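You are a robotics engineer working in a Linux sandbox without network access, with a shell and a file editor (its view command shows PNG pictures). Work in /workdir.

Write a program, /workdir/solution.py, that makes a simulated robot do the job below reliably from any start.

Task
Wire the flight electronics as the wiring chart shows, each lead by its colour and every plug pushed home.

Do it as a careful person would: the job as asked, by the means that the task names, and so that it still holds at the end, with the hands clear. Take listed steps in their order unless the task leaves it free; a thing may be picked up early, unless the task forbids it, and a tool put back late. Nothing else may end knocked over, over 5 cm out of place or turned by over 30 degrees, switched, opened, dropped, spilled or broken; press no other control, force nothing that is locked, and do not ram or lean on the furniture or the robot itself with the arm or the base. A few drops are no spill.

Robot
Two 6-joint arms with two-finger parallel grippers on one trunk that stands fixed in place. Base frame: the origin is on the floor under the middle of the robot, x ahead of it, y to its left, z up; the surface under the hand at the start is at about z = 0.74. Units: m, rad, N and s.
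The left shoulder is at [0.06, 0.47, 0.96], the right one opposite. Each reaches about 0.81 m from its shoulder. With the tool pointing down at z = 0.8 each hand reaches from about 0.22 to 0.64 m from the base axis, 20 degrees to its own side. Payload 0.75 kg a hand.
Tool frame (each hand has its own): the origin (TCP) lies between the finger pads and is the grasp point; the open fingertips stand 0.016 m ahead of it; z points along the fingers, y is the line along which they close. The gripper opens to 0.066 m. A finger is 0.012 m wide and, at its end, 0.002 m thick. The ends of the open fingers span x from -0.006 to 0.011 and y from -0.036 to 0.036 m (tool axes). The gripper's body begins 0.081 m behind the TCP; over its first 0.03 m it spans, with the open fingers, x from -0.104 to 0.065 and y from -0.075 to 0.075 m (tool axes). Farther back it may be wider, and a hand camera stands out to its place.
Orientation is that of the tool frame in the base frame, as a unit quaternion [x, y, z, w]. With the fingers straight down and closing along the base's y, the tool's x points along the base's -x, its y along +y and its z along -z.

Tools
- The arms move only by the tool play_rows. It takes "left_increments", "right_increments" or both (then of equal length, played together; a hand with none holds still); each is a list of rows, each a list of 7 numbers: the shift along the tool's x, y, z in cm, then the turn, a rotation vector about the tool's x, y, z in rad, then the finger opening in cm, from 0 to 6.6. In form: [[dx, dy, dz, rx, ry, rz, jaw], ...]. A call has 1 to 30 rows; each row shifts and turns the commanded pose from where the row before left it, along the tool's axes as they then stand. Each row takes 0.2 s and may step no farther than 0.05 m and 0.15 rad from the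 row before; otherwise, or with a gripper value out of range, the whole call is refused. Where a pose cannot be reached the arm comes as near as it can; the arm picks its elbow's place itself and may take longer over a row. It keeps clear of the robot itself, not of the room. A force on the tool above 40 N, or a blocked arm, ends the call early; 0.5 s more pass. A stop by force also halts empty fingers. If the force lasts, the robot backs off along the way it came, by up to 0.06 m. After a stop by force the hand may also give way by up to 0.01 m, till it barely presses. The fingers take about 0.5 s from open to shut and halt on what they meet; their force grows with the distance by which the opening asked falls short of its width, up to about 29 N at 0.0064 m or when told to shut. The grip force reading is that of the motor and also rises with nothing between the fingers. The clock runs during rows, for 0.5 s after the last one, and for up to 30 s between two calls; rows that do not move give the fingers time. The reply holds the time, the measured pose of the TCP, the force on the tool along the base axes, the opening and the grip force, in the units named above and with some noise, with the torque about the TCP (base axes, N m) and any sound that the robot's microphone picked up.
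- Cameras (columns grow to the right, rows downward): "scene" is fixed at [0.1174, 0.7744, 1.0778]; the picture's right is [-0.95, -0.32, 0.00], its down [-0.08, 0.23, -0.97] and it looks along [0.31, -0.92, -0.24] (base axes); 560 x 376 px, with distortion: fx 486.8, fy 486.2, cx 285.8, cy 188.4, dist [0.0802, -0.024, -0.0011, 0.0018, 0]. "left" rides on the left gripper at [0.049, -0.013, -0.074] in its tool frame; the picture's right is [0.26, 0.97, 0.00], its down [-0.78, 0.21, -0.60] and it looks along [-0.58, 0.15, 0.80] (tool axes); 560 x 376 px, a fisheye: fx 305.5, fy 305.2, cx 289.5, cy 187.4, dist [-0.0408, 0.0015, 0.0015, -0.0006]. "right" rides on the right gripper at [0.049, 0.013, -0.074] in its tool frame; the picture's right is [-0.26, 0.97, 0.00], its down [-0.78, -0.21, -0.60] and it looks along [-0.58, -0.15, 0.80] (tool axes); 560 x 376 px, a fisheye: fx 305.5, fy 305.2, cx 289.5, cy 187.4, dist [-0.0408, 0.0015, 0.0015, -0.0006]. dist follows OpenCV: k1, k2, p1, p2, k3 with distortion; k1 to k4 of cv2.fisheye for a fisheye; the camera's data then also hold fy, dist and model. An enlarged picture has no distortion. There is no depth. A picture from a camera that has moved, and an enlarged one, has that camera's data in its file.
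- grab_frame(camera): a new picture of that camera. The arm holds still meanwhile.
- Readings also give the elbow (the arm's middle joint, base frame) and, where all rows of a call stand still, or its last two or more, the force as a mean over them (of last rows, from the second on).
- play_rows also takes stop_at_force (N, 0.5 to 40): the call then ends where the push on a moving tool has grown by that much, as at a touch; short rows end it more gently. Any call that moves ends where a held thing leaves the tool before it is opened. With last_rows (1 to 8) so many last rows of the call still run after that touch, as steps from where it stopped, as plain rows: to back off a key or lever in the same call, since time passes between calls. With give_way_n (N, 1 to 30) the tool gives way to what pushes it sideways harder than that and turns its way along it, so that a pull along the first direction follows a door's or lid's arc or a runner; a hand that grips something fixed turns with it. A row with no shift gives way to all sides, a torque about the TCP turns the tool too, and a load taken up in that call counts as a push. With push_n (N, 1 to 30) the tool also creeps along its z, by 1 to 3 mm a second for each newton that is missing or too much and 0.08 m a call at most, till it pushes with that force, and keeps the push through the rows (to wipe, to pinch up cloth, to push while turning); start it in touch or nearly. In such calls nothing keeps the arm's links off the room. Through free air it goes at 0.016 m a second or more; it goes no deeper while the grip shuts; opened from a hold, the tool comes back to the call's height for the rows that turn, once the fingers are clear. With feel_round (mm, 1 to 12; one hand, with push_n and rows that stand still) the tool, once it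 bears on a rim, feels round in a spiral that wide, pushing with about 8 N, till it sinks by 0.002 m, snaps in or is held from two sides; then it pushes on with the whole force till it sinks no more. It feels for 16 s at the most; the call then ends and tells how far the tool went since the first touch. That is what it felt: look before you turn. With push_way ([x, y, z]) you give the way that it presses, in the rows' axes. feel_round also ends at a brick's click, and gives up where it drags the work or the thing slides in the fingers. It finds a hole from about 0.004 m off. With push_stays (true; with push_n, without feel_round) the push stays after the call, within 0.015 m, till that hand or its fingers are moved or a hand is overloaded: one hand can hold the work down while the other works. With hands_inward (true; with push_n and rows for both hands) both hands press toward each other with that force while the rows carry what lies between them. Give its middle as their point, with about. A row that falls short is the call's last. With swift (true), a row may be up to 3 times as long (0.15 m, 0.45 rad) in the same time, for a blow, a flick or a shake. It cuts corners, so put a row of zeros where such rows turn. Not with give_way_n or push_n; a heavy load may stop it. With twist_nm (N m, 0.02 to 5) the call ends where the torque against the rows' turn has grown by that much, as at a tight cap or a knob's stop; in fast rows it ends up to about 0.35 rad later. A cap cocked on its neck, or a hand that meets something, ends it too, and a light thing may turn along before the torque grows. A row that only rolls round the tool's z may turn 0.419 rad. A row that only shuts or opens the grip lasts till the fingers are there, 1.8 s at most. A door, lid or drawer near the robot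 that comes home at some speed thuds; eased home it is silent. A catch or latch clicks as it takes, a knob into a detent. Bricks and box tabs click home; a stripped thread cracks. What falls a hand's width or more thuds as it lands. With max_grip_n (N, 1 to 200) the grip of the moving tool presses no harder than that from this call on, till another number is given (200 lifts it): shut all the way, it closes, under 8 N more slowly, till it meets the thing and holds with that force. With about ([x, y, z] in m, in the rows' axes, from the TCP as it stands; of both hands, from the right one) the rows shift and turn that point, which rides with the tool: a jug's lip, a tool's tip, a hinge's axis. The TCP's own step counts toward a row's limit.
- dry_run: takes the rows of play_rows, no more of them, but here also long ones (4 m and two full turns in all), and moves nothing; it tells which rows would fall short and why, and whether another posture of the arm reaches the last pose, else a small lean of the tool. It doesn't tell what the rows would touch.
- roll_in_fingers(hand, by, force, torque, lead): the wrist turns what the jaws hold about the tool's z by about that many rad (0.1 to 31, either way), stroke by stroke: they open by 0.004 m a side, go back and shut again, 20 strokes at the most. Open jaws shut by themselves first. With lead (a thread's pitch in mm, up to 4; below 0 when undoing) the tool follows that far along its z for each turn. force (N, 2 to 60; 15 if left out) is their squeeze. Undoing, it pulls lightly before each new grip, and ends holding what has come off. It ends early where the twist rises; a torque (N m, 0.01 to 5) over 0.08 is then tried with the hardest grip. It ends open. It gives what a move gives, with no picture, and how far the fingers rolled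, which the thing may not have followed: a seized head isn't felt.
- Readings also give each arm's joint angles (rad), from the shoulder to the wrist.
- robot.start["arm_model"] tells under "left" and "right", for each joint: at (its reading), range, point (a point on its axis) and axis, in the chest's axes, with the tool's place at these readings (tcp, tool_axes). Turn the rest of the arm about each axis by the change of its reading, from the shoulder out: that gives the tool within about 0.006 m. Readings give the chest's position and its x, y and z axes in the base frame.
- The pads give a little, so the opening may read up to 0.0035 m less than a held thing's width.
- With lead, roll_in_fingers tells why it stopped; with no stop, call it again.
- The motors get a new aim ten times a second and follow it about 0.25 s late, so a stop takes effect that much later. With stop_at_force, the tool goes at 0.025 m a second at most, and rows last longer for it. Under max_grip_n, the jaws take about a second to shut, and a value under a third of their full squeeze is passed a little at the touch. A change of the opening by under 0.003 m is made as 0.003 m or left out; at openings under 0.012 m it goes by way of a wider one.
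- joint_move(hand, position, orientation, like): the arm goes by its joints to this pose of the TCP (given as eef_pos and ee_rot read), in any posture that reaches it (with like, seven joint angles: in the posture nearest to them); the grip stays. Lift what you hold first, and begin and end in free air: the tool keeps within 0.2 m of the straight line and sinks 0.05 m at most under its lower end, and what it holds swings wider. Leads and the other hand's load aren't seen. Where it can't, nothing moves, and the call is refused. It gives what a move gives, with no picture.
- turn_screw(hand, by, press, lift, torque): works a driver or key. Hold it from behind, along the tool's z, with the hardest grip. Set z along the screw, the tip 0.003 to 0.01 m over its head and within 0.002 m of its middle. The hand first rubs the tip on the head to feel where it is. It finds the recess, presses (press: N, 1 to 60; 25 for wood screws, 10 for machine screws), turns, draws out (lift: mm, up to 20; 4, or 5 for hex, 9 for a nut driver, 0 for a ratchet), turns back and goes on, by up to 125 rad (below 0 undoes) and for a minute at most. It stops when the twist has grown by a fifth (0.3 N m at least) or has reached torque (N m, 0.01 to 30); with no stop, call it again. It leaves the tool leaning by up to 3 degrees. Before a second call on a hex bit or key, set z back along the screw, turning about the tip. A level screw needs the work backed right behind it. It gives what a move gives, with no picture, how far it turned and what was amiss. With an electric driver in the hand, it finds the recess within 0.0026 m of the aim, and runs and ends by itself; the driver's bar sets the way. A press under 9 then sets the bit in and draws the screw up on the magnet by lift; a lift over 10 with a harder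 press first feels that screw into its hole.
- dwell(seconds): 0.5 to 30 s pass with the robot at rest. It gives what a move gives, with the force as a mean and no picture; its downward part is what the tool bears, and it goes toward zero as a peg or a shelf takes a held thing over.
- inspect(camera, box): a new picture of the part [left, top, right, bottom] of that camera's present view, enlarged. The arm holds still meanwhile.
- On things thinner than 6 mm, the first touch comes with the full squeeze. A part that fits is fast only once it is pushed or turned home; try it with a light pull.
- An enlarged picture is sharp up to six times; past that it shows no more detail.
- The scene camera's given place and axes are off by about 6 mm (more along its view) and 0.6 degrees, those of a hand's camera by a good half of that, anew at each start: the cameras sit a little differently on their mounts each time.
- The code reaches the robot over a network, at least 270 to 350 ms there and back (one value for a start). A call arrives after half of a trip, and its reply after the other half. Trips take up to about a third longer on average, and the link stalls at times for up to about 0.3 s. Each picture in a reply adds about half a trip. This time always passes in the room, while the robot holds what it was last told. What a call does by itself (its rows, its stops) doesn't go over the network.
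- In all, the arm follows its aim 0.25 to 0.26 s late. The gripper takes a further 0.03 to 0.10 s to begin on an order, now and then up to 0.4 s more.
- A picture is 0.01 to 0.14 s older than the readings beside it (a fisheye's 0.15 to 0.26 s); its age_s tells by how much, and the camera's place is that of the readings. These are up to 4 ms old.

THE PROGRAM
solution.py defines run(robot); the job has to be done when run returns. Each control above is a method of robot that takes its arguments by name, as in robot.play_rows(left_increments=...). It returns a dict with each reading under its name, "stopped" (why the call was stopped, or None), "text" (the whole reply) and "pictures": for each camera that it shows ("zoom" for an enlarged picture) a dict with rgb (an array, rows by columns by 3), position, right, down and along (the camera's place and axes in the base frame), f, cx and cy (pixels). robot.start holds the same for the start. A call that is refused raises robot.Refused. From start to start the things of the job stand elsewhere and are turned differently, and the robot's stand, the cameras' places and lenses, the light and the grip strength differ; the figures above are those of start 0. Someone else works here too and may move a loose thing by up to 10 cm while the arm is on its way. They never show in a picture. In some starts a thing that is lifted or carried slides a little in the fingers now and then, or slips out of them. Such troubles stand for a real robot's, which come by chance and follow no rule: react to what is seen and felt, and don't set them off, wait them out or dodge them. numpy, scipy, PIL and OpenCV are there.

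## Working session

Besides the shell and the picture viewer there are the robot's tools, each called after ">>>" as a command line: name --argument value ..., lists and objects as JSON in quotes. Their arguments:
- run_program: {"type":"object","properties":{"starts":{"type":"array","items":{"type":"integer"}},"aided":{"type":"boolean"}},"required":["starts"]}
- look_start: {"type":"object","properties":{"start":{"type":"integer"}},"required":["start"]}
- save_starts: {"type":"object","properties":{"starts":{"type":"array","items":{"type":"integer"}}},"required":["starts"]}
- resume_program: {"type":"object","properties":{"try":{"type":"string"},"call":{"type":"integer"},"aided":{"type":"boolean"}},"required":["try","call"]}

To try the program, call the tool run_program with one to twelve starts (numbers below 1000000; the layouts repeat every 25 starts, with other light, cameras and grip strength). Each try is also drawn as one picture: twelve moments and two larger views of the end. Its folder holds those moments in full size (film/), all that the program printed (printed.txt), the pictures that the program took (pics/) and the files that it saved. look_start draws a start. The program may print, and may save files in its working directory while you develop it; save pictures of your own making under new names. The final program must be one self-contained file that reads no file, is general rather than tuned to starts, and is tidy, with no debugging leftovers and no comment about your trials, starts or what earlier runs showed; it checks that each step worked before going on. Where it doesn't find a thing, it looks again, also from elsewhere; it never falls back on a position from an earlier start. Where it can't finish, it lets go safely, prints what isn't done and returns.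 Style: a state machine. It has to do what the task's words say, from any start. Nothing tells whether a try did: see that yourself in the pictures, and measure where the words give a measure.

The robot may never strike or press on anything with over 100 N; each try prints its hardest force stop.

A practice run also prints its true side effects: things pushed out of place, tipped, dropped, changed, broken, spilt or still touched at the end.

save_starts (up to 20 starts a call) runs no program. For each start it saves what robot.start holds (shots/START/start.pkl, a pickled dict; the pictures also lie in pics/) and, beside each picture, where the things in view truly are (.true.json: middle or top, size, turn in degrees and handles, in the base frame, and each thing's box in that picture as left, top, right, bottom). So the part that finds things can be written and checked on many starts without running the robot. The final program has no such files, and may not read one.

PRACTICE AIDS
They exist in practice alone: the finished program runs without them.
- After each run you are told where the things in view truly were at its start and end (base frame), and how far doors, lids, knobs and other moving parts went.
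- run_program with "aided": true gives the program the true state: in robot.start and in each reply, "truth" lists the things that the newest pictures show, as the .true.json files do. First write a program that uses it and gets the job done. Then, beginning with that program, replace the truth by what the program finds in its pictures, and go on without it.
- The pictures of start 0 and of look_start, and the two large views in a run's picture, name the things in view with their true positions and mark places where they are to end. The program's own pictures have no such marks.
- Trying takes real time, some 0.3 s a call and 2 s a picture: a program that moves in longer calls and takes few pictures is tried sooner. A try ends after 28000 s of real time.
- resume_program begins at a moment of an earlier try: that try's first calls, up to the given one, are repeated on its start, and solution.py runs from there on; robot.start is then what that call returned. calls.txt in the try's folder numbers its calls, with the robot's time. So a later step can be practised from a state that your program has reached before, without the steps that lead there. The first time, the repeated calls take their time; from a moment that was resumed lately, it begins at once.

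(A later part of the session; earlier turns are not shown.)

View /workdir/tmp/s0.png

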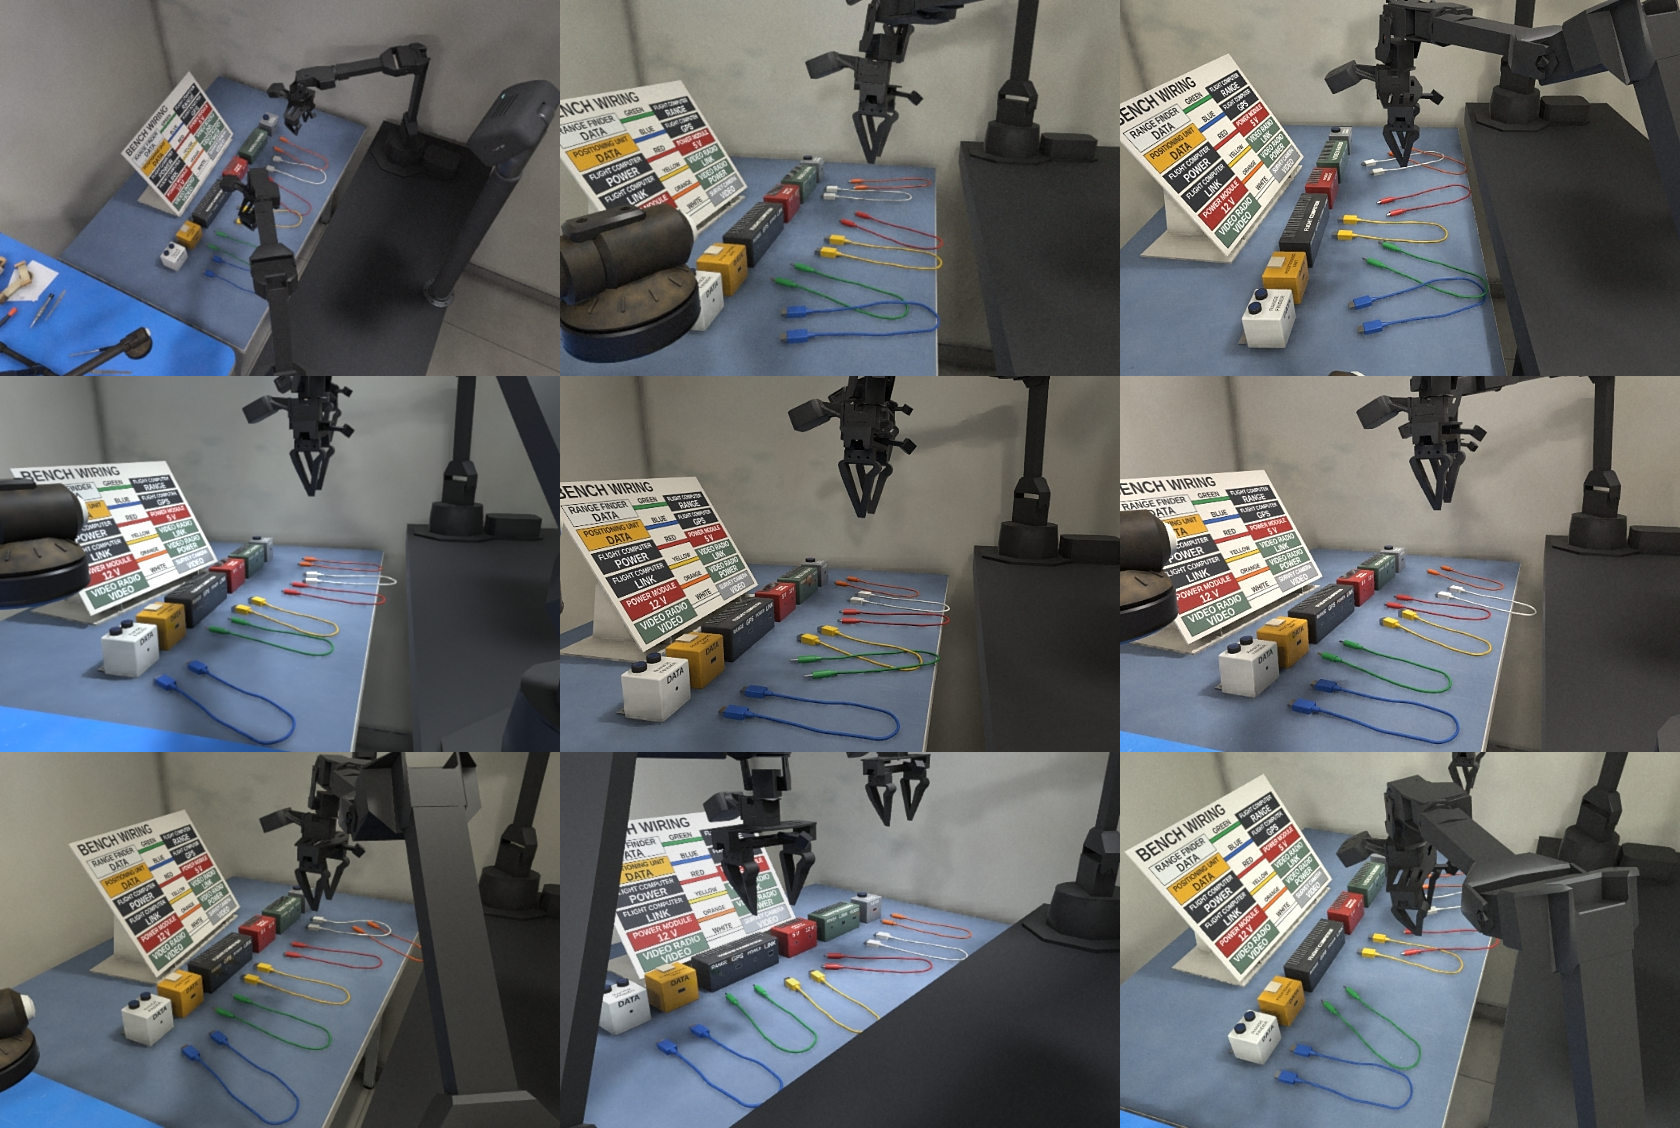

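View /workdir/tmp/s1.png

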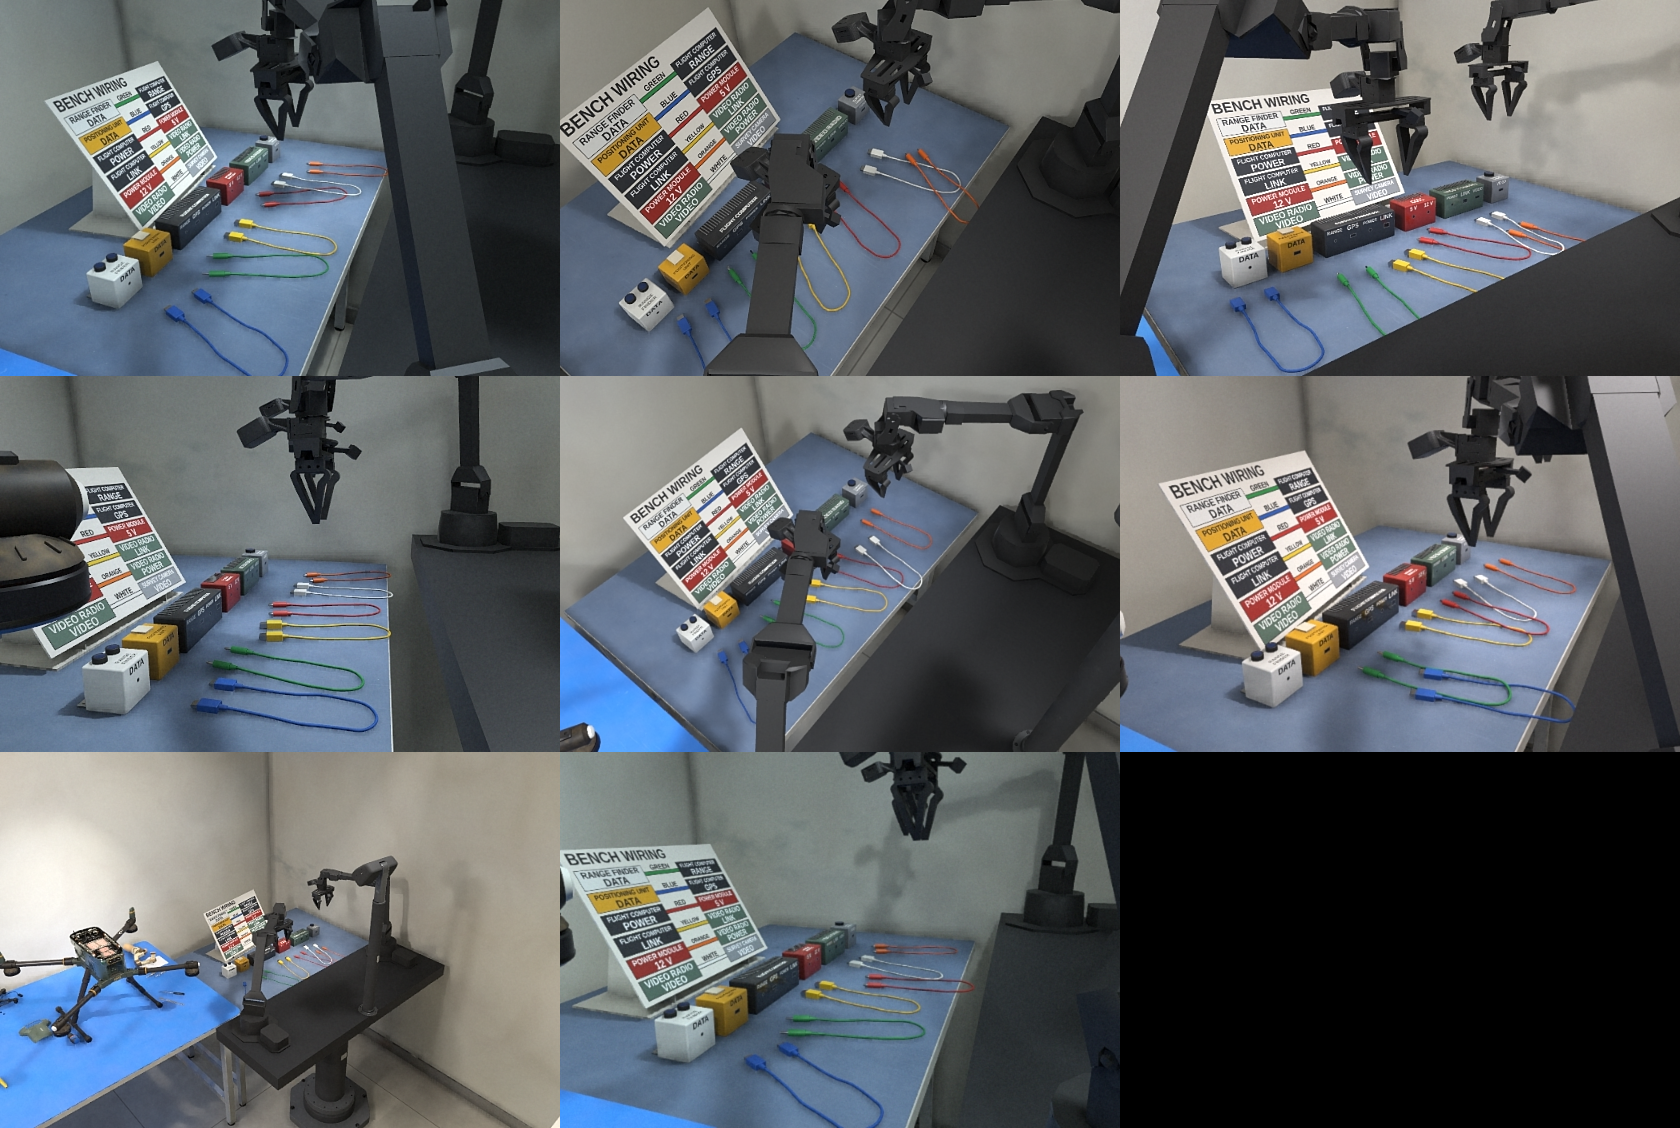

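```bash
cd /workdir; cat > geo.py <<'E'
import numpy as np, cv2, pickle, json, glob
from scipy.spatial.transform import Rotation as Rot
def cam_R(p): return np.array([p['right'],p['down'],p['along']],float).T
def rays(p,uv):
    uv=np.atleast_2d(np.asarray(uv,float))
    K=np.array([[p['f'],0,p['cx']],[0,p.get('fy',p['f']),p['cy']],[0,0,1]])
    if p.get('model')=='fisheye':
        n=cv2.fisheye.undistortPoints(uv[:,None],K,np.array(p['dist'],float))[:,0]
    elif p.get('model')=='radial':
        n=cv2.undistortPoints(uv[:,None],K,np.array(p['dist'],float))[:,0]
    else: n=(uv-K[:2,2])/[K[0,0],K[1,1]]
    d=np.c_[n,np.ones(len(n))]
    return d/np.linalg.norm(d,axis=1)[:,None]
def on_plane(p,uv,z):
    d=rays(p,uv)@cam_R(p).T; o=np.array(p['position'])
    return o+d*((z-o[2])/d[:,2])[:,None]
def load(s): return pickle.load(open(f'shots/{s}/start.pkl','rb'))
E
python3 -c "
from geo import *
s=load(0)['pictures']
print(on_plane(s['left'],[(290,167),(253,160),(350,188),(265,197),(303,199),(322,207),(360,209),(246,194),(170,180)],0.742).round(3))
print(on_plane(s['right'],[(383,58),(347,71),(231,85),(202,102),(205,153),(240,150),(255,143),(335,126),(357,119)],0.742).round(3))
"
cat > solution.py <<'E'
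import numpy as np, pickle
from scipy.spatial.transform import Rotation as Rot
def toolR(yaw=0,pitch=0):
    a=np.radians(pitch)
    R=np.array([[-np.cos(a),0,np.sin(a)],[0,1,0],[-np.sin(a),0,-np.cos(a)]])
    return Rot.from_euler('z',yaw,degrees=True).as_matrix()@R
class A:
    def __init__(s,robot,h):
        s.r=robot; s.h=h; s.last=robot.start; s.jaw=6.6
    def pose(s):
        return np.array(s.last[s.h+'_eef_pos']),Rot.from_quat(s.last[s.h+'_ee_rot']).as_matrix()
    def rows(s,p,R,step=0.03):
        p0,R0=s.pose()
        rv=Rot.from_matrix(R0.T@R).as_rotvec()
        n=int(max(1,np.ceil(np.linalg.norm(p-p0)/step),np.ceil(np.linalg.norm(rv)/0.12)))
        out=[]
        for i in range(n):
            Ri=R0@Rot.from_rotvec(rv*i/n).as_matrix()
            out.append(list(Ri.T@(p-p0)/n*100)+list(rv/n)+[s.jaw])
        return out
    def play(s,rows,**k):
        s.last=s.r.play_rows(**{s.h+'_increments':[[float(x) for x in r] for r in rows]},**k)
        return s.last
    def go(s,p,R,n=1):
        p=np.array(p,float)
        for i in range(n):
            o=s.play(s.rows(p,R))
            q,Q=s.pose()
            print(s.h,'go',p,'err mm',((q-p)*1000).round(1),'deg',np.degrees(Rot.from_matrix(Q@R.T).as_rotvec()).round(2),o['stopped'],o['clock'],o[s.h+'_contact_force'],list(o.get('pictures',{})))
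def run(robot):
    print([m for m in dir(robot) if not m.startswith('_')])
    L=A(robot,'left'); Rr=A(robot,'right')
    L.go([0.40,0.15,0.85],toolR(0,30),4)
    print(L.last['text'])
    for i in range(3):
        L.play([[0,0,0,0,0,0,6.6]]); print(L.pose()[0])
    o=robot.grab_frame(camera='left'); print(o['text']); print(o.keys())
    o=robot.inspect(camera='left',box=[200,100,340,194]); print(o['text']); print({k:v for k,v in o['pictures']['zoom'].items() if k!='rgb'},o['pictures']['zoom']['rgb'].shape)
    for y in (0.22,0.12,0.02):
        L.go([0.42,y,0.81],toolR(0,35),2)
        o=robot.grab_frame(camera='left')
        o=robot.inspect(camera='left',box=[150,100,430,288])
    L.go([0.35,0.25,0.95],toolR(0,0),1)
    Rr.last=L.last
    Rr.go([0.40,-0.2,0.85],toolR(0,30),2)
    for y in (-0.08,-0.18,-0.28,-0.38):
        Rr.go([0.42,y,0.81],toolR(0,35),2)
        o=robot.grab_frame(camera='right')
        o=robot.inspect(camera='right',box=[150,100,430,288])
E
```

```text
[[ 0.462  0.133  0.742]
 [ 0.463  0.077  0.742]
 [ 0.477  0.234  0.742]
 [ 0.526  0.108  0.742]
 [ 0.516  0.168  0.742]
 [ 0.525  0.203  0.742]
 [ 0.514  0.267  0.742]
 [ 0.528  0.078  0.742]
 [ 0.53  -0.047  0.742]]
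[[ 0.394 -0.135  0.742]
 [ 0.405 -0.191  0.742]
 [ 0.383 -0.359  0.742]
 [ 0.395 -0.411  0.742]
 [ 0.481 -0.441  0.742]
 [ 0.491 -0.382  0.742]
 [ 0.486 -0.354  0.742]
 [ 0.488 -0.226  0.742]
 [ 0.484 -0.19   0.742]]
```

>>> run_program --starts '[0]' --aided true

```text
start 0: the program ran to its end; ended at 42 s after 40 calls; force stops 0; side effects: none; picture: runs/004_start0/film.png
truly, at the start (base frame, m): green lead middle [0.327, 0.09, 0.742]; green plug middle [0.448, 0.123, 0.745], turned -87.0 degrees; green plug middle [0.451, 0.067, 0.745], turned -87.0 degrees; blue lead middle [0.343, 0.218, 0.742]; blue plug middle [0.452, 0.275, 0.745], turned -75.0 degrees; blue plug middle [0.466, 0.221, 0.745], turned -75.0 degrees; red lead middle [0.303, -0.2, 0.742]; red plug middle [0.419, -0.157, 0.746], turned -83.0 degrees; red plug middle [0.426, -0.213, 0.746], turned -83.0 degrees; yellow lead middle [0.306, -0.08, 0.742]; yellow plug middle [0.414, -0.016, 0.746], turned -72.0 degrees; yellow plug middle [0.431, -0.069, 0.746], turned -72.0 degrees; orange lead middle [0.288, -0.428, 0.742]; orange plug middle [0.401, -0.378, 0.746], turned -79.0 degrees; orange plug middle [0.412, -0.433, 0.746], turned -79.0 degrees; white lead middle [0.325, -0.344, 0.742]
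truly, at the end (base frame, m): green lead middle [0.327, 0.09, 0.742]; green plug middle [0.448, 0.123, 0.745], turned -87.0 degrees; green plug middle [0.451, 0.067, 0.745], turned -87.0 degrees; blue lead middle [0.343, 0.218, 0.742]; blue plug middle [0.452, 0.275, 0.745], turned -75.0 degrees; blue plug middle [0.466, 0.221, 0.745], turned -75.0 degrees; red lead middle [0.303, -0.2, 0.742]; red plug middle [0.419, -0.157, 0.746], turned -83.0 degrees; red plug middle [0.426, -0.213, 0.746], turned -83.0 degrees; yellow lead middle [0.306, -0.08, 0.742]; yellow plug middle [0.414, -0.016, 0.746], turned -72.0 degrees; yellow plug middle [0.431, -0.069, 0.746], turned -72.0 degrees; orange lead middle [0.288, -0.428, 0.742]; orange plug middle [0.401, -0.378, 0.746], turned -79.0 degrees; orange plug middle [0.412, -0.433, 0.746], turned -79.0 degrees; white lead middle [0.325, -0.344, 0.742]
ht_finger_force: 0.1
right_joint angles: [0.67, -0.026, 0.0, 1.484, 0.003, 1.698, 0.668]
right_elbow: [0.101, -0.438, 1.261]
left joints allow a turn about the tool's z of: [4.363, -1.571]
chest position: [0.0, -0.0001, 0.96]
chest axes: [[1.0, 0.0, 0.0], [0.0, 1.0, 0.0], [0.0, 0.0, 1.0]]
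[0.3993 0.1507 0.8478]
[0.3992 0.1509 0.8477]
[0.3991 0.151  0.8476]
taken
dict_keys(['stopped', 'text', 'taken', 'truth', 'pictures'])
3.78 times; it has an f, cx and cy of its own
{'position': array([0.3202, 0.1378, 0.8874]), 'right': array([-0.2183,  0.9688, -0.1172]), 'down': array([0.3801, 0.195 , 0.9041]), 'along': array([ 0.8988,  0.1528, -0.4109]), 'f': 1154.2, 'cx': 360.8, 'cy': 443.5, 'age_s': 0.17} (560, 560, 3)
left go [0.42 0.22 0.81] err mm [0.2 0.3 0.9] deg [-0.39  0.31  0.48] None 11.1 [3.2, -4.0, 0.5] []
left go [0.42 0.22 0.81] err mm [-0.1 -0.2  1.3] deg [-0.11 -0.38 -0.03] None 12.1 [0.8, 0.0, 2.8] []
left go [0.42 0.12 0.81] err mm [-3.6  3.7 -2.1] deg [ 0.53 -0.28 -0.55] None 14.7 [-5.6, 8.0, 2.4] []
left go [0.42 0.12 0.81] err mm [-1.1 -1.4 -0.8] deg [0.18 0.56 0.18] None 15.8 [-6.4, 8.6, 3.4] []
left go [0.42 0.02 0.81] err mm [ 1.8  1.7 -2.1] deg [ 0.03 -0.17 -0.11] None 18.3 [-5.9, 11.1, 2.1] []
left go [0.42 0.02 0.81] err mm [ 1.7  0.5 -0.8] deg [ 0.18 -0.17  0.18] None 19.4 [-7.5, 12.2, 2.3] []
left go [0.35 0.25 0.95] err mm [ 0.8 -4.8 -2.5] deg [ 0.    0.11 -0.11] None 23.2 [8.3, -6.0, -0.3] []
right go [ 0.4  -0.2   0.85] err mm [2.  0.6 5.1] deg [ 0.34 -0.02 -0.38] None 25.8 [0.5, 1.2, 3.7] []
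right go [ 0.4  -0.2   0.85] err mm [ 0.7  0.2 -0.5] deg [ 0.19 -0.38  0.17] None 26.8 [-0.1, 1.8, 3.8] []
right go [ 0.42 -0.08  0.81] err mm [-4.9 -3.4 -5. ] deg [-0.61  0.7   0.41] None 28.6 [-4.9, -10.1, 2.7] []
right go [ 0.42 -0.08  0.81] err mm [ 0.2  0.9 -1.2] deg [-0.33 -0.17 -0.1 ] None 29.6 [-6.2, -9.1, 3.2] []
right go [ 0.42 -0.18  0.81] err mm [ 2.5  0.8 -7.1] deg [-0.62  0.2  -0.32] None 32.2 [6.0, 7.5, -5.6] []
right go [ 0.42 -0.18  0.81] err mm [ 0.8 -0.1  0.9] deg [ 0.22 -0.17  0.07] None 33.4 [6.8, 7.1, -5.7] []
right go [ 0.42 -0.28  0.81] err mm [-1.3  1.6  1.6] deg [ 0.58 -0.02  0.06] None 36.0 [6.9, 6.2, -5.0] []
right go [ 0.42 -0.28  0.81] err mm [-1.6  0.9  1.4] deg [0.26 0.09 0.32] None 37.1 [2.4, 1.4, -2.6] []
right go [ 0.42 -0.38  0.81] err mm [ 0.2 -0.6 -1.3] deg [ 0.14  0.09 -0.44] None 39.7 [7.5, 3.5, -6.0] []
right go [ 0.42 -0.38  0.81] err mm [-0.3  0.4 -0.6] deg [-0.14  0.31  0.44] None 40.8 [5.7, 3.3, -6.5] []
```

```bash
cd /workdir; ls runs/004_start0 runs/004_start0/pics; head -40 runs/004_start0/printed.txt; head -20 runs/004_start0/calls.txt | cut -c1-200; cat > mg.py <<'E'
import sys,cv2,numpy as np
# mg.py out cols size files...
out,cols,size=sys.argv[1],int(sys.argv[2]),int(sys.argv[3])
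ims=[cv2.imread(f) for f in sys.argv[4:]]
T=[]
for im,f in zip(ims,sys.argv[4:]):
    s=size/im.shape[1]; im=cv2.resize(im,None,fx=s,fy=s,interpolation=cv2.INTER_AREA if s<1 else cv2.INTER_CUBIC)
    cv2.putText(im,f.split('/')[-1][:-4],(3,14),0,0.5,(0,255,255),1); T.append(im)
rows=[]
for i in range(0,len(T),cols):
    r=T[i:i+cols]; H=max(t.shape[0] for t in r)
    c=np.zeros((H,size*cols,3),np.uint8)
    for j,t in enumerate(r): c[:t.shape[0],j*size:j*size+t.shape[1]]=t[:,:size]
    rows.append(c)
cv2.imwrite(out,np.vstack(rows))
E
python3 mg.py tmp/a.png 3 560 $(ls runs/004_start0/pics/*.png | grep -v 000_)
```

```text
runs/004_start0:
calls.txt
film
film.png
pics
printed.txt
solution.py

runs/004_start0/pics:
000_left.json
000_left.png
000_right.json
000_right.png
000_scene.json
000_scene.png
009_left.json
009_left.png
010_zoom.json
010_zoom.png
014_left.json
014_left.png
015_zoom.json
015_zoom.png
018_left.json
018_left.png
019_zoom.json
019_zoom.png
023_left.json
023_left.png
024_zoom.json
024_zoom.png
032_right.json
032_right.png
033_zoom.json
033_zoom.png
036_right.json
036_right.png
038_zoom.json
038_zoom.png
041_right.json
041_right.png
042_zoom.json
042_zoom.png
046_right.json
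046_right.png
047_zoom.json
047_zoom.png
['Refused', 'start']
left go [0.4  0.15 0.85] err mm [ 0.4 -2.4  6.6] deg [-1.   -0.13  0.21] None 2.5 [0.1, -2.4, 4.4] []
left go [0.4  0.15 0.85] err mm [ 1.4 -0.7 -0.4] deg [-0.03 -0.27  0.11] None 3.5 [1.8, -1.3, 3.0] []
left go [0.4  0.15 0.85] err mm [ 0.2 -0.2 -1.8] deg [ 0.17  0.09 -0.19] None 4.6 [1.7, -2.6, 1.5] []
left go [0.4  0.15 0.85] err mm [-0.6  0.5 -2.1] deg [ 0.31  0.2  -0.27] None 5.6 [2.6, -2.3, -0.5] []
clock: 5.6
left_eef_pos: [0.3994, 0.1505, 0.8479]
left_ee_rot: [0.003, 0.966, 0.002, 0.257]
left_contact_force: [2.6, -2.3, -0.5]
left_torque: [-0.18, -0.12, -0.14]
left_gripper_width: 0.0661
left_finger_force: 0.0
left_joint angles: [0.927, 0.394, 0.0, 1.873, -0.696, 0.67, 1.431]
left_elbow: [0.1621, 0.3341, 1.2139]
right_eef_pos: [0.3319, -0.254, 1.0957]
right_ee_rot: [-0.002, 1.0, -0.003, -0.005]
right_contact_force: [-0.5, 0.4, 0.6]
right_torque: [-0.05, -0.02, -0.04]
right_gripper_width: 0.0661
right_finger_force: 0.1
right_joint angles: [0.67, -0.026, 0.0, 1.484, 0.003, 1.698, 0.668]
right_elbow: [0.101, -0.438, 1.261]
left joints allow a turn about the tool's z of: [4.363, -1.571]
chest position: [0.0, -0.0001, 0.96]
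chest axes: [[1.0, 0.0, 0.0], [0.0, 1.0, 0.0], [0.0, 0.0, 1.0]]
[0.3993 0.1507 0.8478]
[0.3992 0.1509 0.8477]
[0.3991 0.151  0.8476]
taken
dict_keys(['stopped', 'text', 'taken', 'truth', 'pictures'])
3.78 times; it has an f, cx and cy of its own
{'position': array([0.3202, 0.1378, 0.8874]), 'right': array([-0.2183,  0.9688, -0.1172]), 'down': array([0.3801, 0.195 , 0.9041]), 'along': array([ 0.8988,  0.1528, -0.4109]), 'f': 1154.2, 'cx': 360.8, 'cy': 443.5, 'age_s': 0.17} (560, 560, 3)
left go [0.42 0.22 0.81] err mm [0.2 0.3 0.9] deg [-0.39  0.31  0.48] None 11.1 [3.2, -4.0, 0.5] []
left go [0.42 0.22 0.81] err mm [-0.1 -0.2  1.3] deg [-0.11 -0.38 -0.03] None 12.1 [0.8, 0.0, 2.8] []
left go [0.42 0.12 0.81] err mm [-3.6  3.7 -2.1] deg [ 0.53 -0.28 -0.55] None 14.7 [-5.6, 8.0, 2.4] []
left go [0.42 0.12 0.81] err mm [-1.1 -1.4 -0.8] deg [0.18 0.56 0.18] None 15.8 [-6.4, 8.6, 3.4] []
left go [0.42 0.02 0.81] err mm [ 1.8  1.7 -2.1] deg [ 0.03 -0.17 -0.11] None 18.3 [-5.9, 11.1, 2.1] []
left go [0.42 0.02 0.81] err mm [ 1.7  0.5 -0.8] deg [ 0.18 -0.17  0.18] None 19.4 [-7.5, 12.2, 2.3] []
left go [0.35 0.25 0.95] err mm [ 0.8 -4.8 -2.5] deg [ 0.    0.11 -0.11] None 23.2 [8.3, -6.0, -0.3] []
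right go [ 0.4  -0.2   0.85] err mm [2.  0.6 5.1] deg [ 0.34 -0.02 -0.38] None 25.8 [0.5, 1.2, 3.7] []
1 2.5 s play_rows
2 3.5 s play_rows
3 4.6 s play_rows
4 5.6 s play_rows
5 6.7 s play_rows
6 7.7 s play_rows
7 8.7 s play_rows
8 9.0 s grab_frame
9 9.5 s inspect
10 11.1 s play_rows
11 12.1 s play_rows
12 12.4 s grab_frame
13 12.9 s inspect
14 14.7 s play_rows
15 15.8 s play_rows
16 16.1 s grab_frame
17 16.6 s inspect
18 18.3 s play_rows
19 19.4 s play_rows
20 19.7 s grab_frame
```

View /workdir/tmp/a.png

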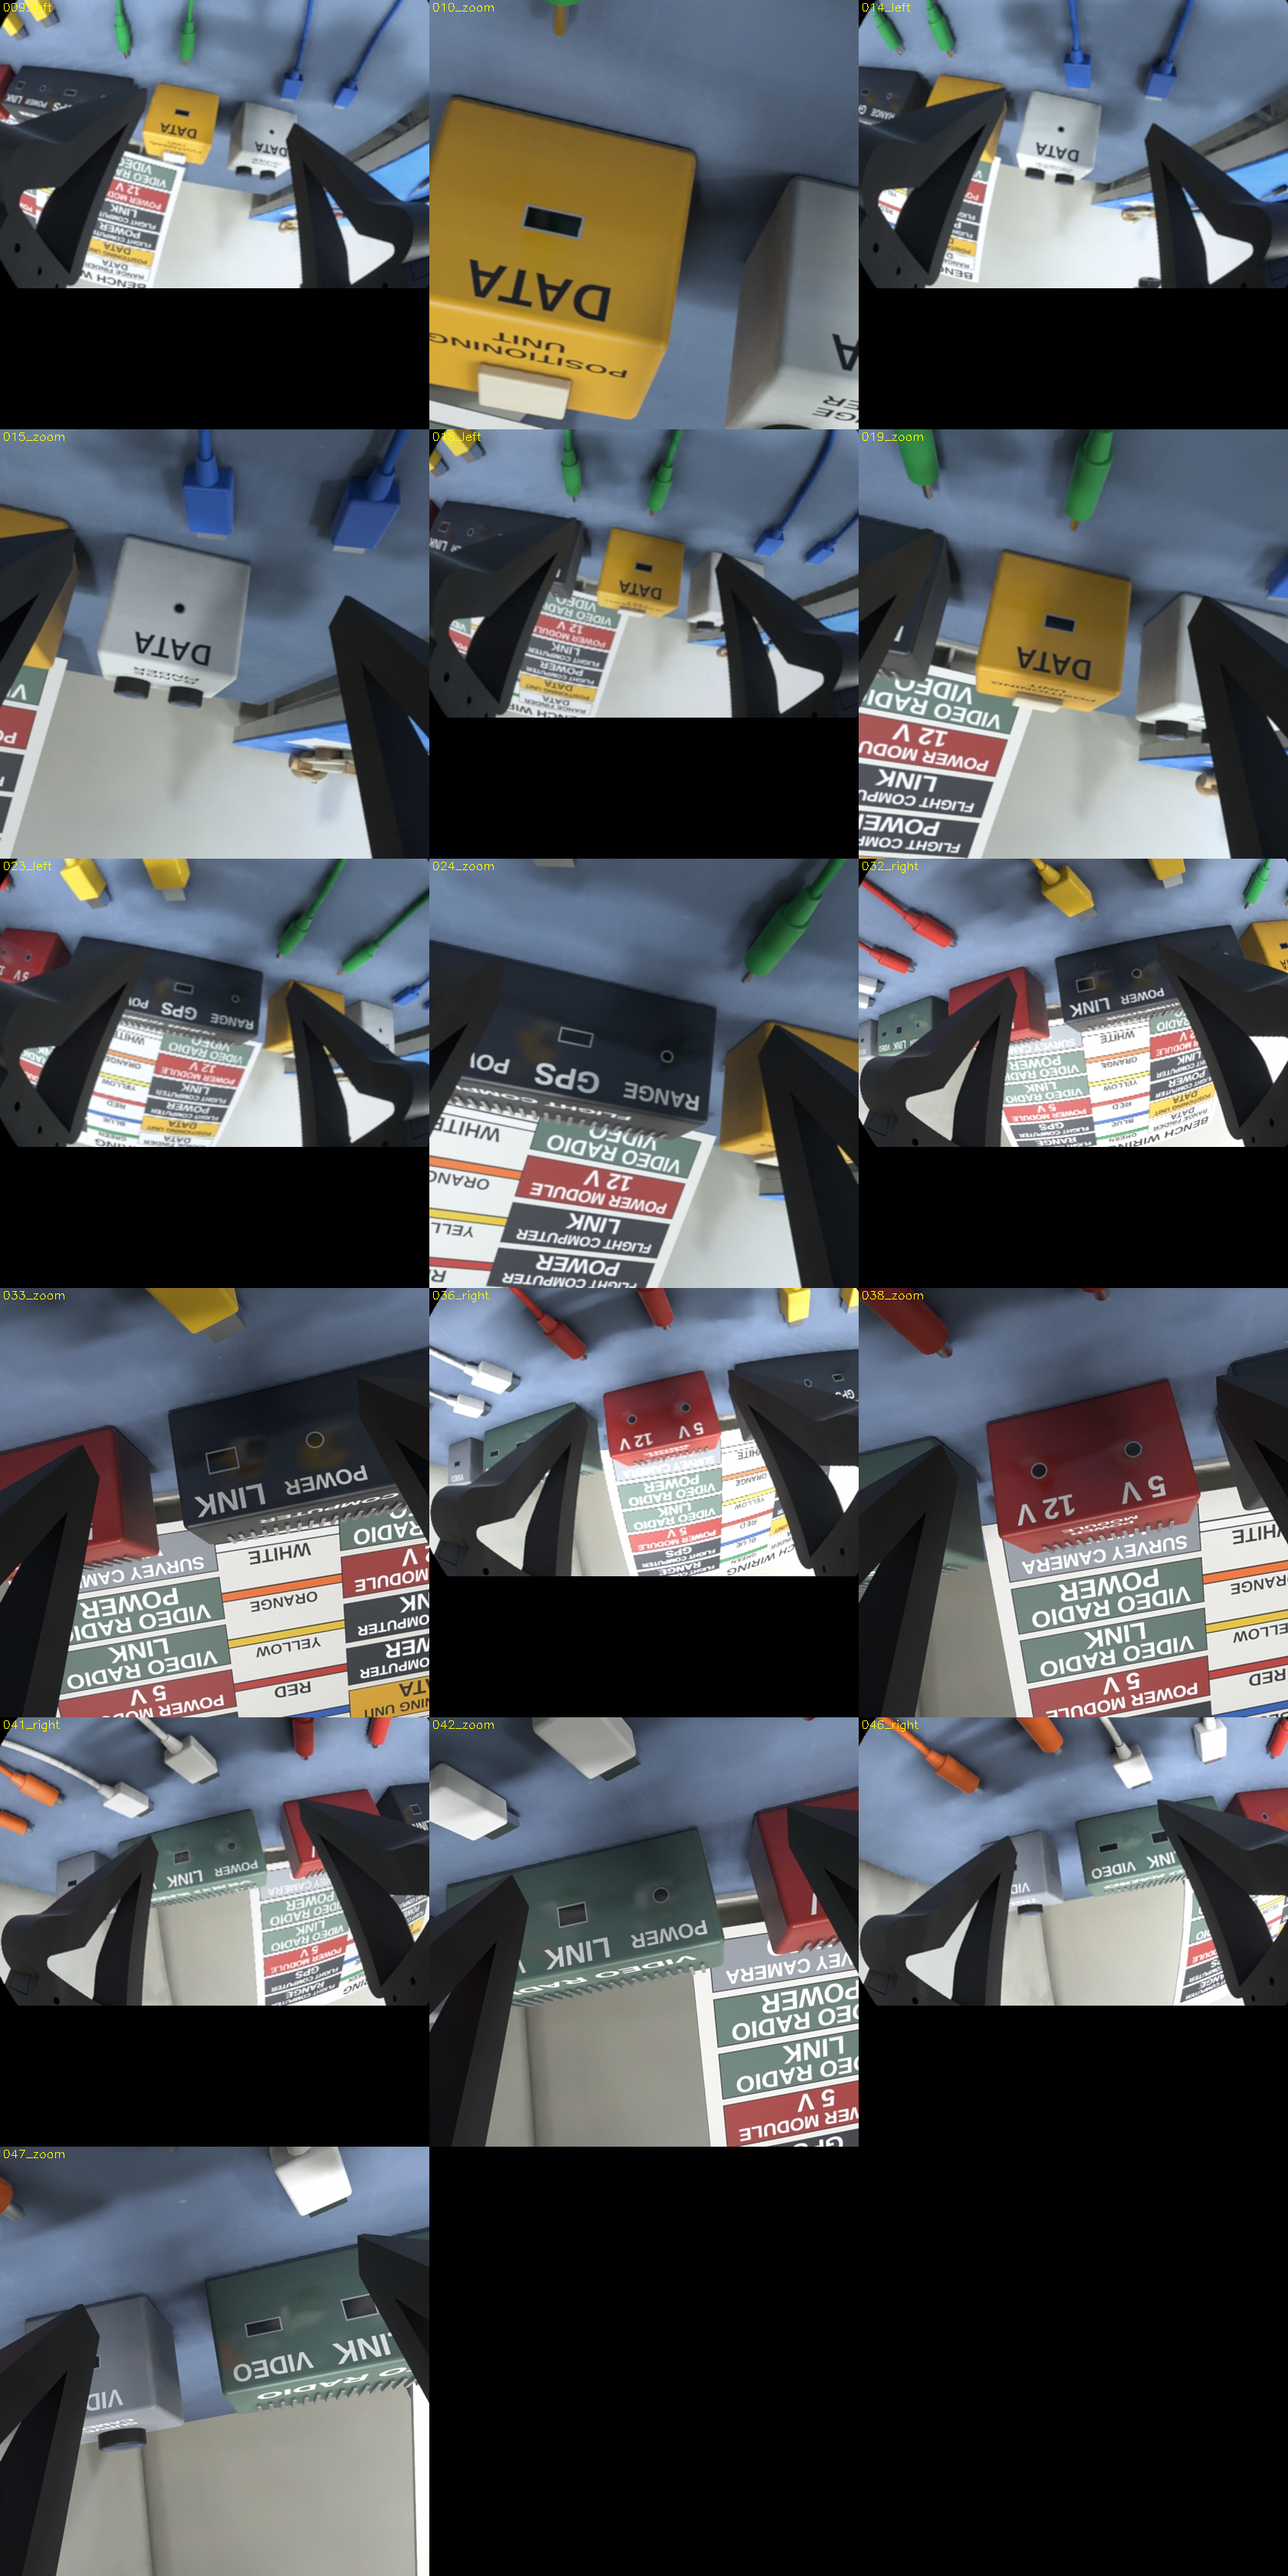

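```bash
cd /workdir
cat > exlib.py <<'E'
import numpy as np, pickle
from scipy.spatial.transform import Rotation as Rot
np.set_printoptions(suppress=True,linewidth=150)
def toolR(yaw=0,pitch=0):
    a=np.radians(pitch)
    R=np.array([[-np.cos(a),0,np.sin(a)],[0,1,0],[-np.sin(a),0,-np.cos(a)]])
    return Rot.from_euler('z',yaw,degrees=True).as_matrix()@R
LOG=[]
class Rec:
    def __init__(s,r): s.r=r; s.last=r.start; s.n=0; s.Refused=r.Refused; s.start=r.start
    def __getattr__(s,name):
        def f(**k):
            o=getattr(s.r,name)(**k); s.n+=1
            if 'clock' in o: s.last=o
            LOG.append((name,k,o,s.last))
            return o
        return f
    def save(s): pickle.dump((s.start,LOG),open('log.pkl','wb'))
class A:
    def __init__(s,robot,h):
        s.r=robot; s.h=h; s.jaw=6.6
    def pose(s):
        return np.array(s.r.last[s.h+'_eef_pos']),Rot.from_quat(s.r.last[s.h+'_ee_rot']).as_matrix()
    def rows(s,p,R,step=0.03):
        p0,R0=s.pose()
        rv=Rot.from_matrix(R0.T@R).as_rotvec()
        n=int(max(1,np.ceil(np.linalg.norm(p-p0)/step),np.ceil(np.linalg.norm(rv)/0.12)))
        out=[]
        for i in range(n):
            Ri=R0@Rot.from_rotvec(rv*i/n).as_matrix()
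            out.append(list(Ri.T@(p-p0)/n*100)+list(rv/n)+[s.jaw])
        return out
    def play(s,rows,**k):
        return s.r.play_rows(**{s.h+'_increments':[[float(x) for x in r] for r in rows]},**k)
    def say(s,tag):
        o=s.r.last; p,R=s.pose(); e=np.degrees(Rot.from_matrix(R@toolR().T).as_euler('xyz'))
        extra=[l for l in o['text'].split('\n') if not l.startswith(('left','right','chest','clock'))]
        print(s.r.n,tag,s.h,(p*1000).round(1),e.round(1),'F',o[s.h+'_contact_force'],'w',o[s.h+'_gripper_width'],o[s.h+'_finger_force'],'t',o['clock'],extra or '')
    def shift(s,d,step=0.03,**k):
        p,R=s.pose(); o=s.play(s.rows(p+np.array(d),R,step),**k); s.say('shift %s'%(np.array(d)*1000).round(1)); return o
    def grip(s,j,**k):
        s.jaw=j; s.play([[0]*6+[j]]*2,**k); s.say('grip')
    def go(s,p,R,n=1):
        p=np.array(p,float)
        for i in range(n): o=s.play(s.rows(p,R))
        s.say('go')
    def pic(s): return s.r.grab_frame(camera=s.h)['pictures'][s.h]
    def zoom(s,c,w): return s.r.inspect(camera=s.h,box=[int(c[0]-w/2),int(c[1]-w/2),int(c[0]+w/2),int(c[1]+w/2)])['pictures']['zoom']
E
cat exlib.py > solution.py; cat >> solution.py <<'E'
def run(robot):
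    r=Rec(robot)
    L=A(r,'left'); R=A(r,'right')
    for arm,c,yaw,pitch in ((L,[0.452,0.275],15,20),(L,[0.448,0.123],3,35),(R,[0.431,-0.069],18,35),(R,[0.401,-0.378],11,10)):
        d=np.array([np.cos(np.radians(yaw)),np.sin(np.radians(yaw)),0])
        g=np.array(c+[0.745])-0.004*d
        Rt=toolR(yaw,pitch)
        tcp=g-Rt[:,2]*0.008
        arm.jaw=3.6
        arm.go(tcp+[0,0,0.04],Rt,2)
        arm.pic()
        arm.go(tcp+[0,0,0.015],Rt,2)
        arm.shift([0,0,-0.03],step=0.002,stop_at_force=5)
        arm.shift([0,0,0.002])
        arm.pic()
        arm.grip(0)
        arm.pic()
        arm.zoom((285,140),150)
        arm.shift([0,0,0.025])
        arm.zoom((285,140),150)
        r.grab_frame(camera='scene')
        arm.shift([0,0,-0.023])
        arm.grip(3.6)
        arm.shift([0,0,0.08])
        if c[1]==0.123: arm.go([0.35,0.3,0.9],toolR(0,10))
    r.save()
E
```

```text
(no output)
```

>>> run_program --starts '[0]' --aided true

```text
start 0: the program ran to its end; ended at 79 s after 69 calls; force stops 0; side effects: none; picture: runs/005_start0/film.png
truly, at the start (base frame, m): green lead middle [0.327, 0.09, 0.742]; green plug middle [0.448, 0.123, 0.745], turned -87.0 degrees; green plug middle [0.451, 0.067, 0.745], turned -87.0 degrees; blue lead middle [0.343, 0.218, 0.742]; blue plug middle [0.452, 0.275, 0.745], turned -75.0 degrees; blue plug middle [0.466, 0.221, 0.745], turned -75.0 degrees; red lead middle [0.303, -0.2, 0.742]; red plug middle [0.419, -0.157, 0.746], turned -83.0 degrees; red plug middle [0.426, -0.213, 0.746], turned -83.0 degrees; yellow lead middle [0.306, -0.08, 0.742]; yellow plug middle [0.414, -0.016, 0.746], turned -72.0 degrees; yellow plug middle [0.431, -0.069, 0.746], turned -72.0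 degrees; orange lead middle [0.288, -0.428, 0.742]; orange plug middle [0.401, -0.378, 0.746], turned -79.0 degrees; orange plug middle [0.412, -0.433, 0.746], turned -79.0 degrees; white lead middle [0.325, -0.344, 0.742]
truly, at the end (base frame, m): green lead middle [0.327, 0.09, 0.742]; green plug middle [0.449, 0.123, 0.745], turned -87.0 degrees; green plug middle [0.451, 0.067, 0.745], turned -87.0 degrees; blue lead middle [0.343, 0.219, 0.742]; blue plug middle [0.451, 0.278, 0.745], turned -75.0 degrees; blue plug middle [0.466, 0.221, 0.745], turned -75.0 degrees; red lead middle [0.303, -0.2, 0.742]; red plug middle [0.419, -0.157, 0.746], turned -83.0 degrees; red plug middle [0.426, -0.213, 0.746], turned -83.0 degrees; yellow lead middle [0.306, -0.079, 0.742]; yellow plug middle [0.414, -0.016, 0.746], turned -72.0 degrees; yellow plug middle [0.431, -0.067, 0.746], turned -75.0 degrees; orange lead middle [0.289, -0.428, 0.742]; orange plug middle [0.403, -0.375, 0.746], turned -77.0 degrees; orange plug middle [0.412, -0.433, 0.746], turned -79.0 degrees; white lead middle [0.325, -0.344, 0.742]
, 1.0, 4.0] w 0.0096 29.1 t 34.5 
33 grip left [440.4 121.7 770.1] [ -0.7 -35.4   3.4] F [-1.5, 1.8, 0.1] w 0.0357 0.0 t 36.9 
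34 shift [ 0.  0. 80.] left [436.6 124.  832.8] [  1.2 -34.3   2. ] F [-0.3, 1.1, -5.9] w 0.0357 0.1 t 38.3 
35 go left [352.2 295.5 905.7] [ -1.3 -11.   -0.1] F [8.2, -5.1, -2.0] w 0.0357 0.2 t 40.5 
37 go right [423.8 -70.5 791.4] [ -0.3 -35.   18.2] F [-5.4, -7.8, 2.3] w 0.036 0.1 t 45.2 
40 go right [425.1 -68.5 770.7] [  0.1 -35.8  18.3] F [-3.2, -3.7, 8.2] w 0.036 0.0 t 47.7 
41 shift [  0.   0. -30.] right [425.4 -68.2 770.5] [ -0.4 -36.1  19.1] F [-0.7, -0.5, 1.8] w 0.036 0.2 t 49.1 ["stopped in row 3 (right hand): the force on the tool changed by as much as was asked; the commanded pose now lies on the row's line, as far along as the tool got"]
42 shift [0. 0. 2.] right [425.2 -68.3 770.5] [ -0.6 -36.   19.5] F [1.4, -0.7, -1.3] w 0.036 0.0 t 50.2 
44 grip right [425.9 -69.5 771.5] [ -0.2 -36.   18.4] F [0.9, -0.3, -1.3] w 0.0 22.6 t 52.1 
47 shift [ 0.  0. 25.] right [424.8 -69.7 788.5] [ -0.6 -35.4  18.8] F [5.3, 6.2, -6.8] w 0.0 23.0 t 54.1 
50 shift [  0.   0. -23.] right [425.8 -68.8 778. ] [ -0.1 -36.   18.3] F [-3.8, -4.0, 4.0] w 0.0 23.1 t 56.1 
51 grip right [425.7 -68.9 777.7] [ -0.1 -36.   18.3] F [-0.3, -1.4, -1.2] w 0.036 0.0 t 57.9 
52 shift [ 0.  0. 80.] right [422.2 -71.4 841.4] [ -0.7 -34.8  19.3] F [-0.1, 0.3, -7.9] w 0.036 0.1 t 59.6 
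54 go right [ 397.5 -378.3  797.1] [  0.3 -10.5  10.9] F [3.9, 1.5, -1.5] w 0.036 0.2 t 63.7 
57 go right [ 393.7 -381.4  765.9] [-0.3 -9.8 11.1] F [-4.2, -1.0, 2.6] w 0.036 0.2 t 66.2 
58 shift [  0.   0. -30.] right [ 393.3 -381.3  757.7] [-0.5 -9.5 11.1] F [-0.9, -0.1, 0.5] w 0.036 0.0 t 68.5 ["stopped in row 7 (right hand): the force on the tool changed by as much as was asked; the commanded pose now lies on the row's line, as far along as the tool got"]
59 shift [0. 0. 2.] right [ 393.  -381.5  758. ] [-0.4 -9.4 10.9] F [0.9, -0.2, -3.5] w 0.036 0.0 t 69.5 
61 grip right [ 392.7 -381.6  758.2] [-0.4 -9.2 10.9] F [1.6, -0.6, 0.1] w 0.0107 29.3 t 71.4 
64 shift [ 0.  0. 25.] right [ 391.1 -381.9  780.6] [-0.4 -8.9 10.7] F [3.5, 1.2, -6.9] w 0.0107 29.1 t 73.3 
67 shift [  0.   0. -23.] right [ 394.5 -380.4  766.7] [-0.2 -9.8 11. ] F [1.0, 0.6, 3.4] w 0.0107 28.4 t 75.4 
68 grip right [ 394.4 -380.5  765.7] [-0.2 -9.9 10.8] F [2.2, 0.4, 0.8] w 0.0357 0.0 t 77.6 
69 shift [ 0.  0. 80.] right [ 388.1 -382.7  835.9] [-0.3 -8.6 10.7] F [-0.1, -0.8, -7.5] w 0.0357 0.1 t 79.0
```

```bash
cd /workdir; cut -c1-170 runs/005_start0/printed.txt | head -24; ls runs/005_start0; cd runs/005_start0/pics; ls *.png | tr '\n' ' '; cd /workdir;  python3 mg.py tmp/a.png 4 420 $(ls runs/005_start0/pics/*.png | grep -v 000_ | grep -v zoom)
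```

```text
2 go left [446.2 272.8 792.2] [ -0.  -20.1  14.7] F [2.5, -1.4, 3.0] w 0.036 0.1 t 4.4 
5 go left [445.8 273.7 767. ] [  0.1 -20.1  15.2] F [2.9, -1.1, 3.3] w 0.036 0.0 t 6.9 
6 shift [  0.   0. -30.] left [445.1 274.3 758.9] [  0.2 -20.1  14.8] F [2.3, -0.4, -0.5] w 0.036 0.1 t 9.2 ["stopped in row 7 (left hand): the force on the tool changed 
7 shift [0. 0. 2.] left [444.1 275.3 758.8] [  0.2 -19.5  15.1] F [4.2, -1.4, -3.3] w 0.0362 0.6 t 10.2 
9 grip left [443.2 275.7 759.3] [  0.7 -19.6  14.8] F [3.5, -1.4, 0.0] w 0.0157 28.7 t 12.1 
12 shift [ 0.  0. 25.] left [441.9 275.9 779.7] [  0.9 -19.1  14.8] F [5.5, -2.9, -5.8] w 0.0157 29.2 t 14.1 
15 shift [  0.   0. -23.] left [443.8 274.6 766.9] [  0.2 -19.7  15.3] F [-1.3, 1.3, 4.4] w 0.0157 29.1 t 16.0 
16 grip left [444.2 274.6 766.8] [  0.3 -19.8  15. ] F [1.4, -1.9, 1.2] w 0.0357 0.0 t 17.9 
17 shift [ 0.  0. 80.] left [438.8 278.2 832.6] [  1.7 -18.9  14.6] F [-0.6, 0.9, -6.8] w 0.0357 0.1 t 19.4 
19 go left [440.6 123.  791.8] [  0.2 -35.3   3.1] F [-5.4, 8.5, 3.7] w 0.0357 0.1 t 22.7 
22 go left [440.9 120.5 766.7] [ -0.4 -35.    3.3] F [2.2, -2.1, 0.5] w 0.0357 0.2 t 25.4 
23 shift [  0.   0. -30.] left [440.6 121.3 759. ] [  0.1 -35.1   2.7] F [1.5, -1.6, -3.1] w 0.0357 0.1 t 27.6 ["stopped in row 7 (left hand): the force on the tool chang
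24 shift [0. 0. 2.] left [440.4 121.8 759. ] [  0.2 -35.1   2.7] F [4.1, -3.8, -5.3] w 0.0357 0.2 t 28.6 
26 grip left [440.1 121.7 759.1] [  0.2 -35.1   2.7] F [3.8, -4.1, 1.1] w 0.0096 28.7 t 30.5 
29 shift [ 0.  0. 25.] left [438.9 121.8 779.8] [  0.1 -34.9   2.6] F [6.1, -8.8, -7.9] w 0.0096 28.9 t 32.5 
32 shift [  0.   0. -23.] left [440.3 121.4 770.7] [ -0.7 -35.4   3.4] F [-1.1, 1.0, 4.0] w 0.0096 29.1 t 34.5 
33 grip left [440.4 121.7 770.1] [ -0.7 -35.4   3.4] F [-1.5, 1.8, 0.1] w 0.0357 0.0 t 36.9 
34 shift [ 0.  0. 80.] left [436.6 124.  832.8] [  1.2 -34.3   2. ] F [-0.3, 1.1, -5.9] w 0.0357 0.1 t 38.3 
35 go left [352.2 295.5 905.7] [ -1.3 -11.   -0.1] F [8.2, -5.1, -2.0] w 0.0357 0.2 t 40.5 
37 go right [423.8 -70.5 791.4] [ -0.3 -35.   18.2] F [-5.4, -7.8, 2.3] w 0.036 0.1 t 45.2 
40 go right [425.1 -68.5 770.7] [  0.1 -35.8  18.3] F [-3.2, -3.7, 8.2] w 0.036 0.0 t 47.7 
41 shift [  0.   0. -30.] right [425.4 -68.2 770.5] [ -0.4 -36.1  19.1] F [-0.7, -0.5, 1.8] w 0.036 0.2 t 49.1 ["stopped in row 3 (right hand): the force on the tool chan
42 shift [0. 0. 2.] right [425.2 -68.3 770.5] [ -0.6 -36.   19.5] F [1.4, -0.7, -1.3] w 0.036 0.0 t 50.2 
44 grip right [425.9 -69.5 771.5] [ -0.2 -36.   18.4] F [0.9, -0.3, -1.3] w 0.0 22.6 t 52.1 
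calls.txt
film
film.png
log.pkl
pics
printed.txt
solution.py
000_left.png 000_right.png 000_scene.png 003_left.png 009_left.png 012_left.png 013_zoom.png 015_zoom.png 016_scene.png 023_left.png 029_left.png 031_left.png 032_zoom.png 034_zoom.png 036_scene.png 044_right.png 050_right.png 053_right.png 054_zoom.png 056_zoom.png 057_scene.png 064_right.png 070_right.png 072_right.png 073_zoom.png 075_zoom.png 077_scene.png 
```

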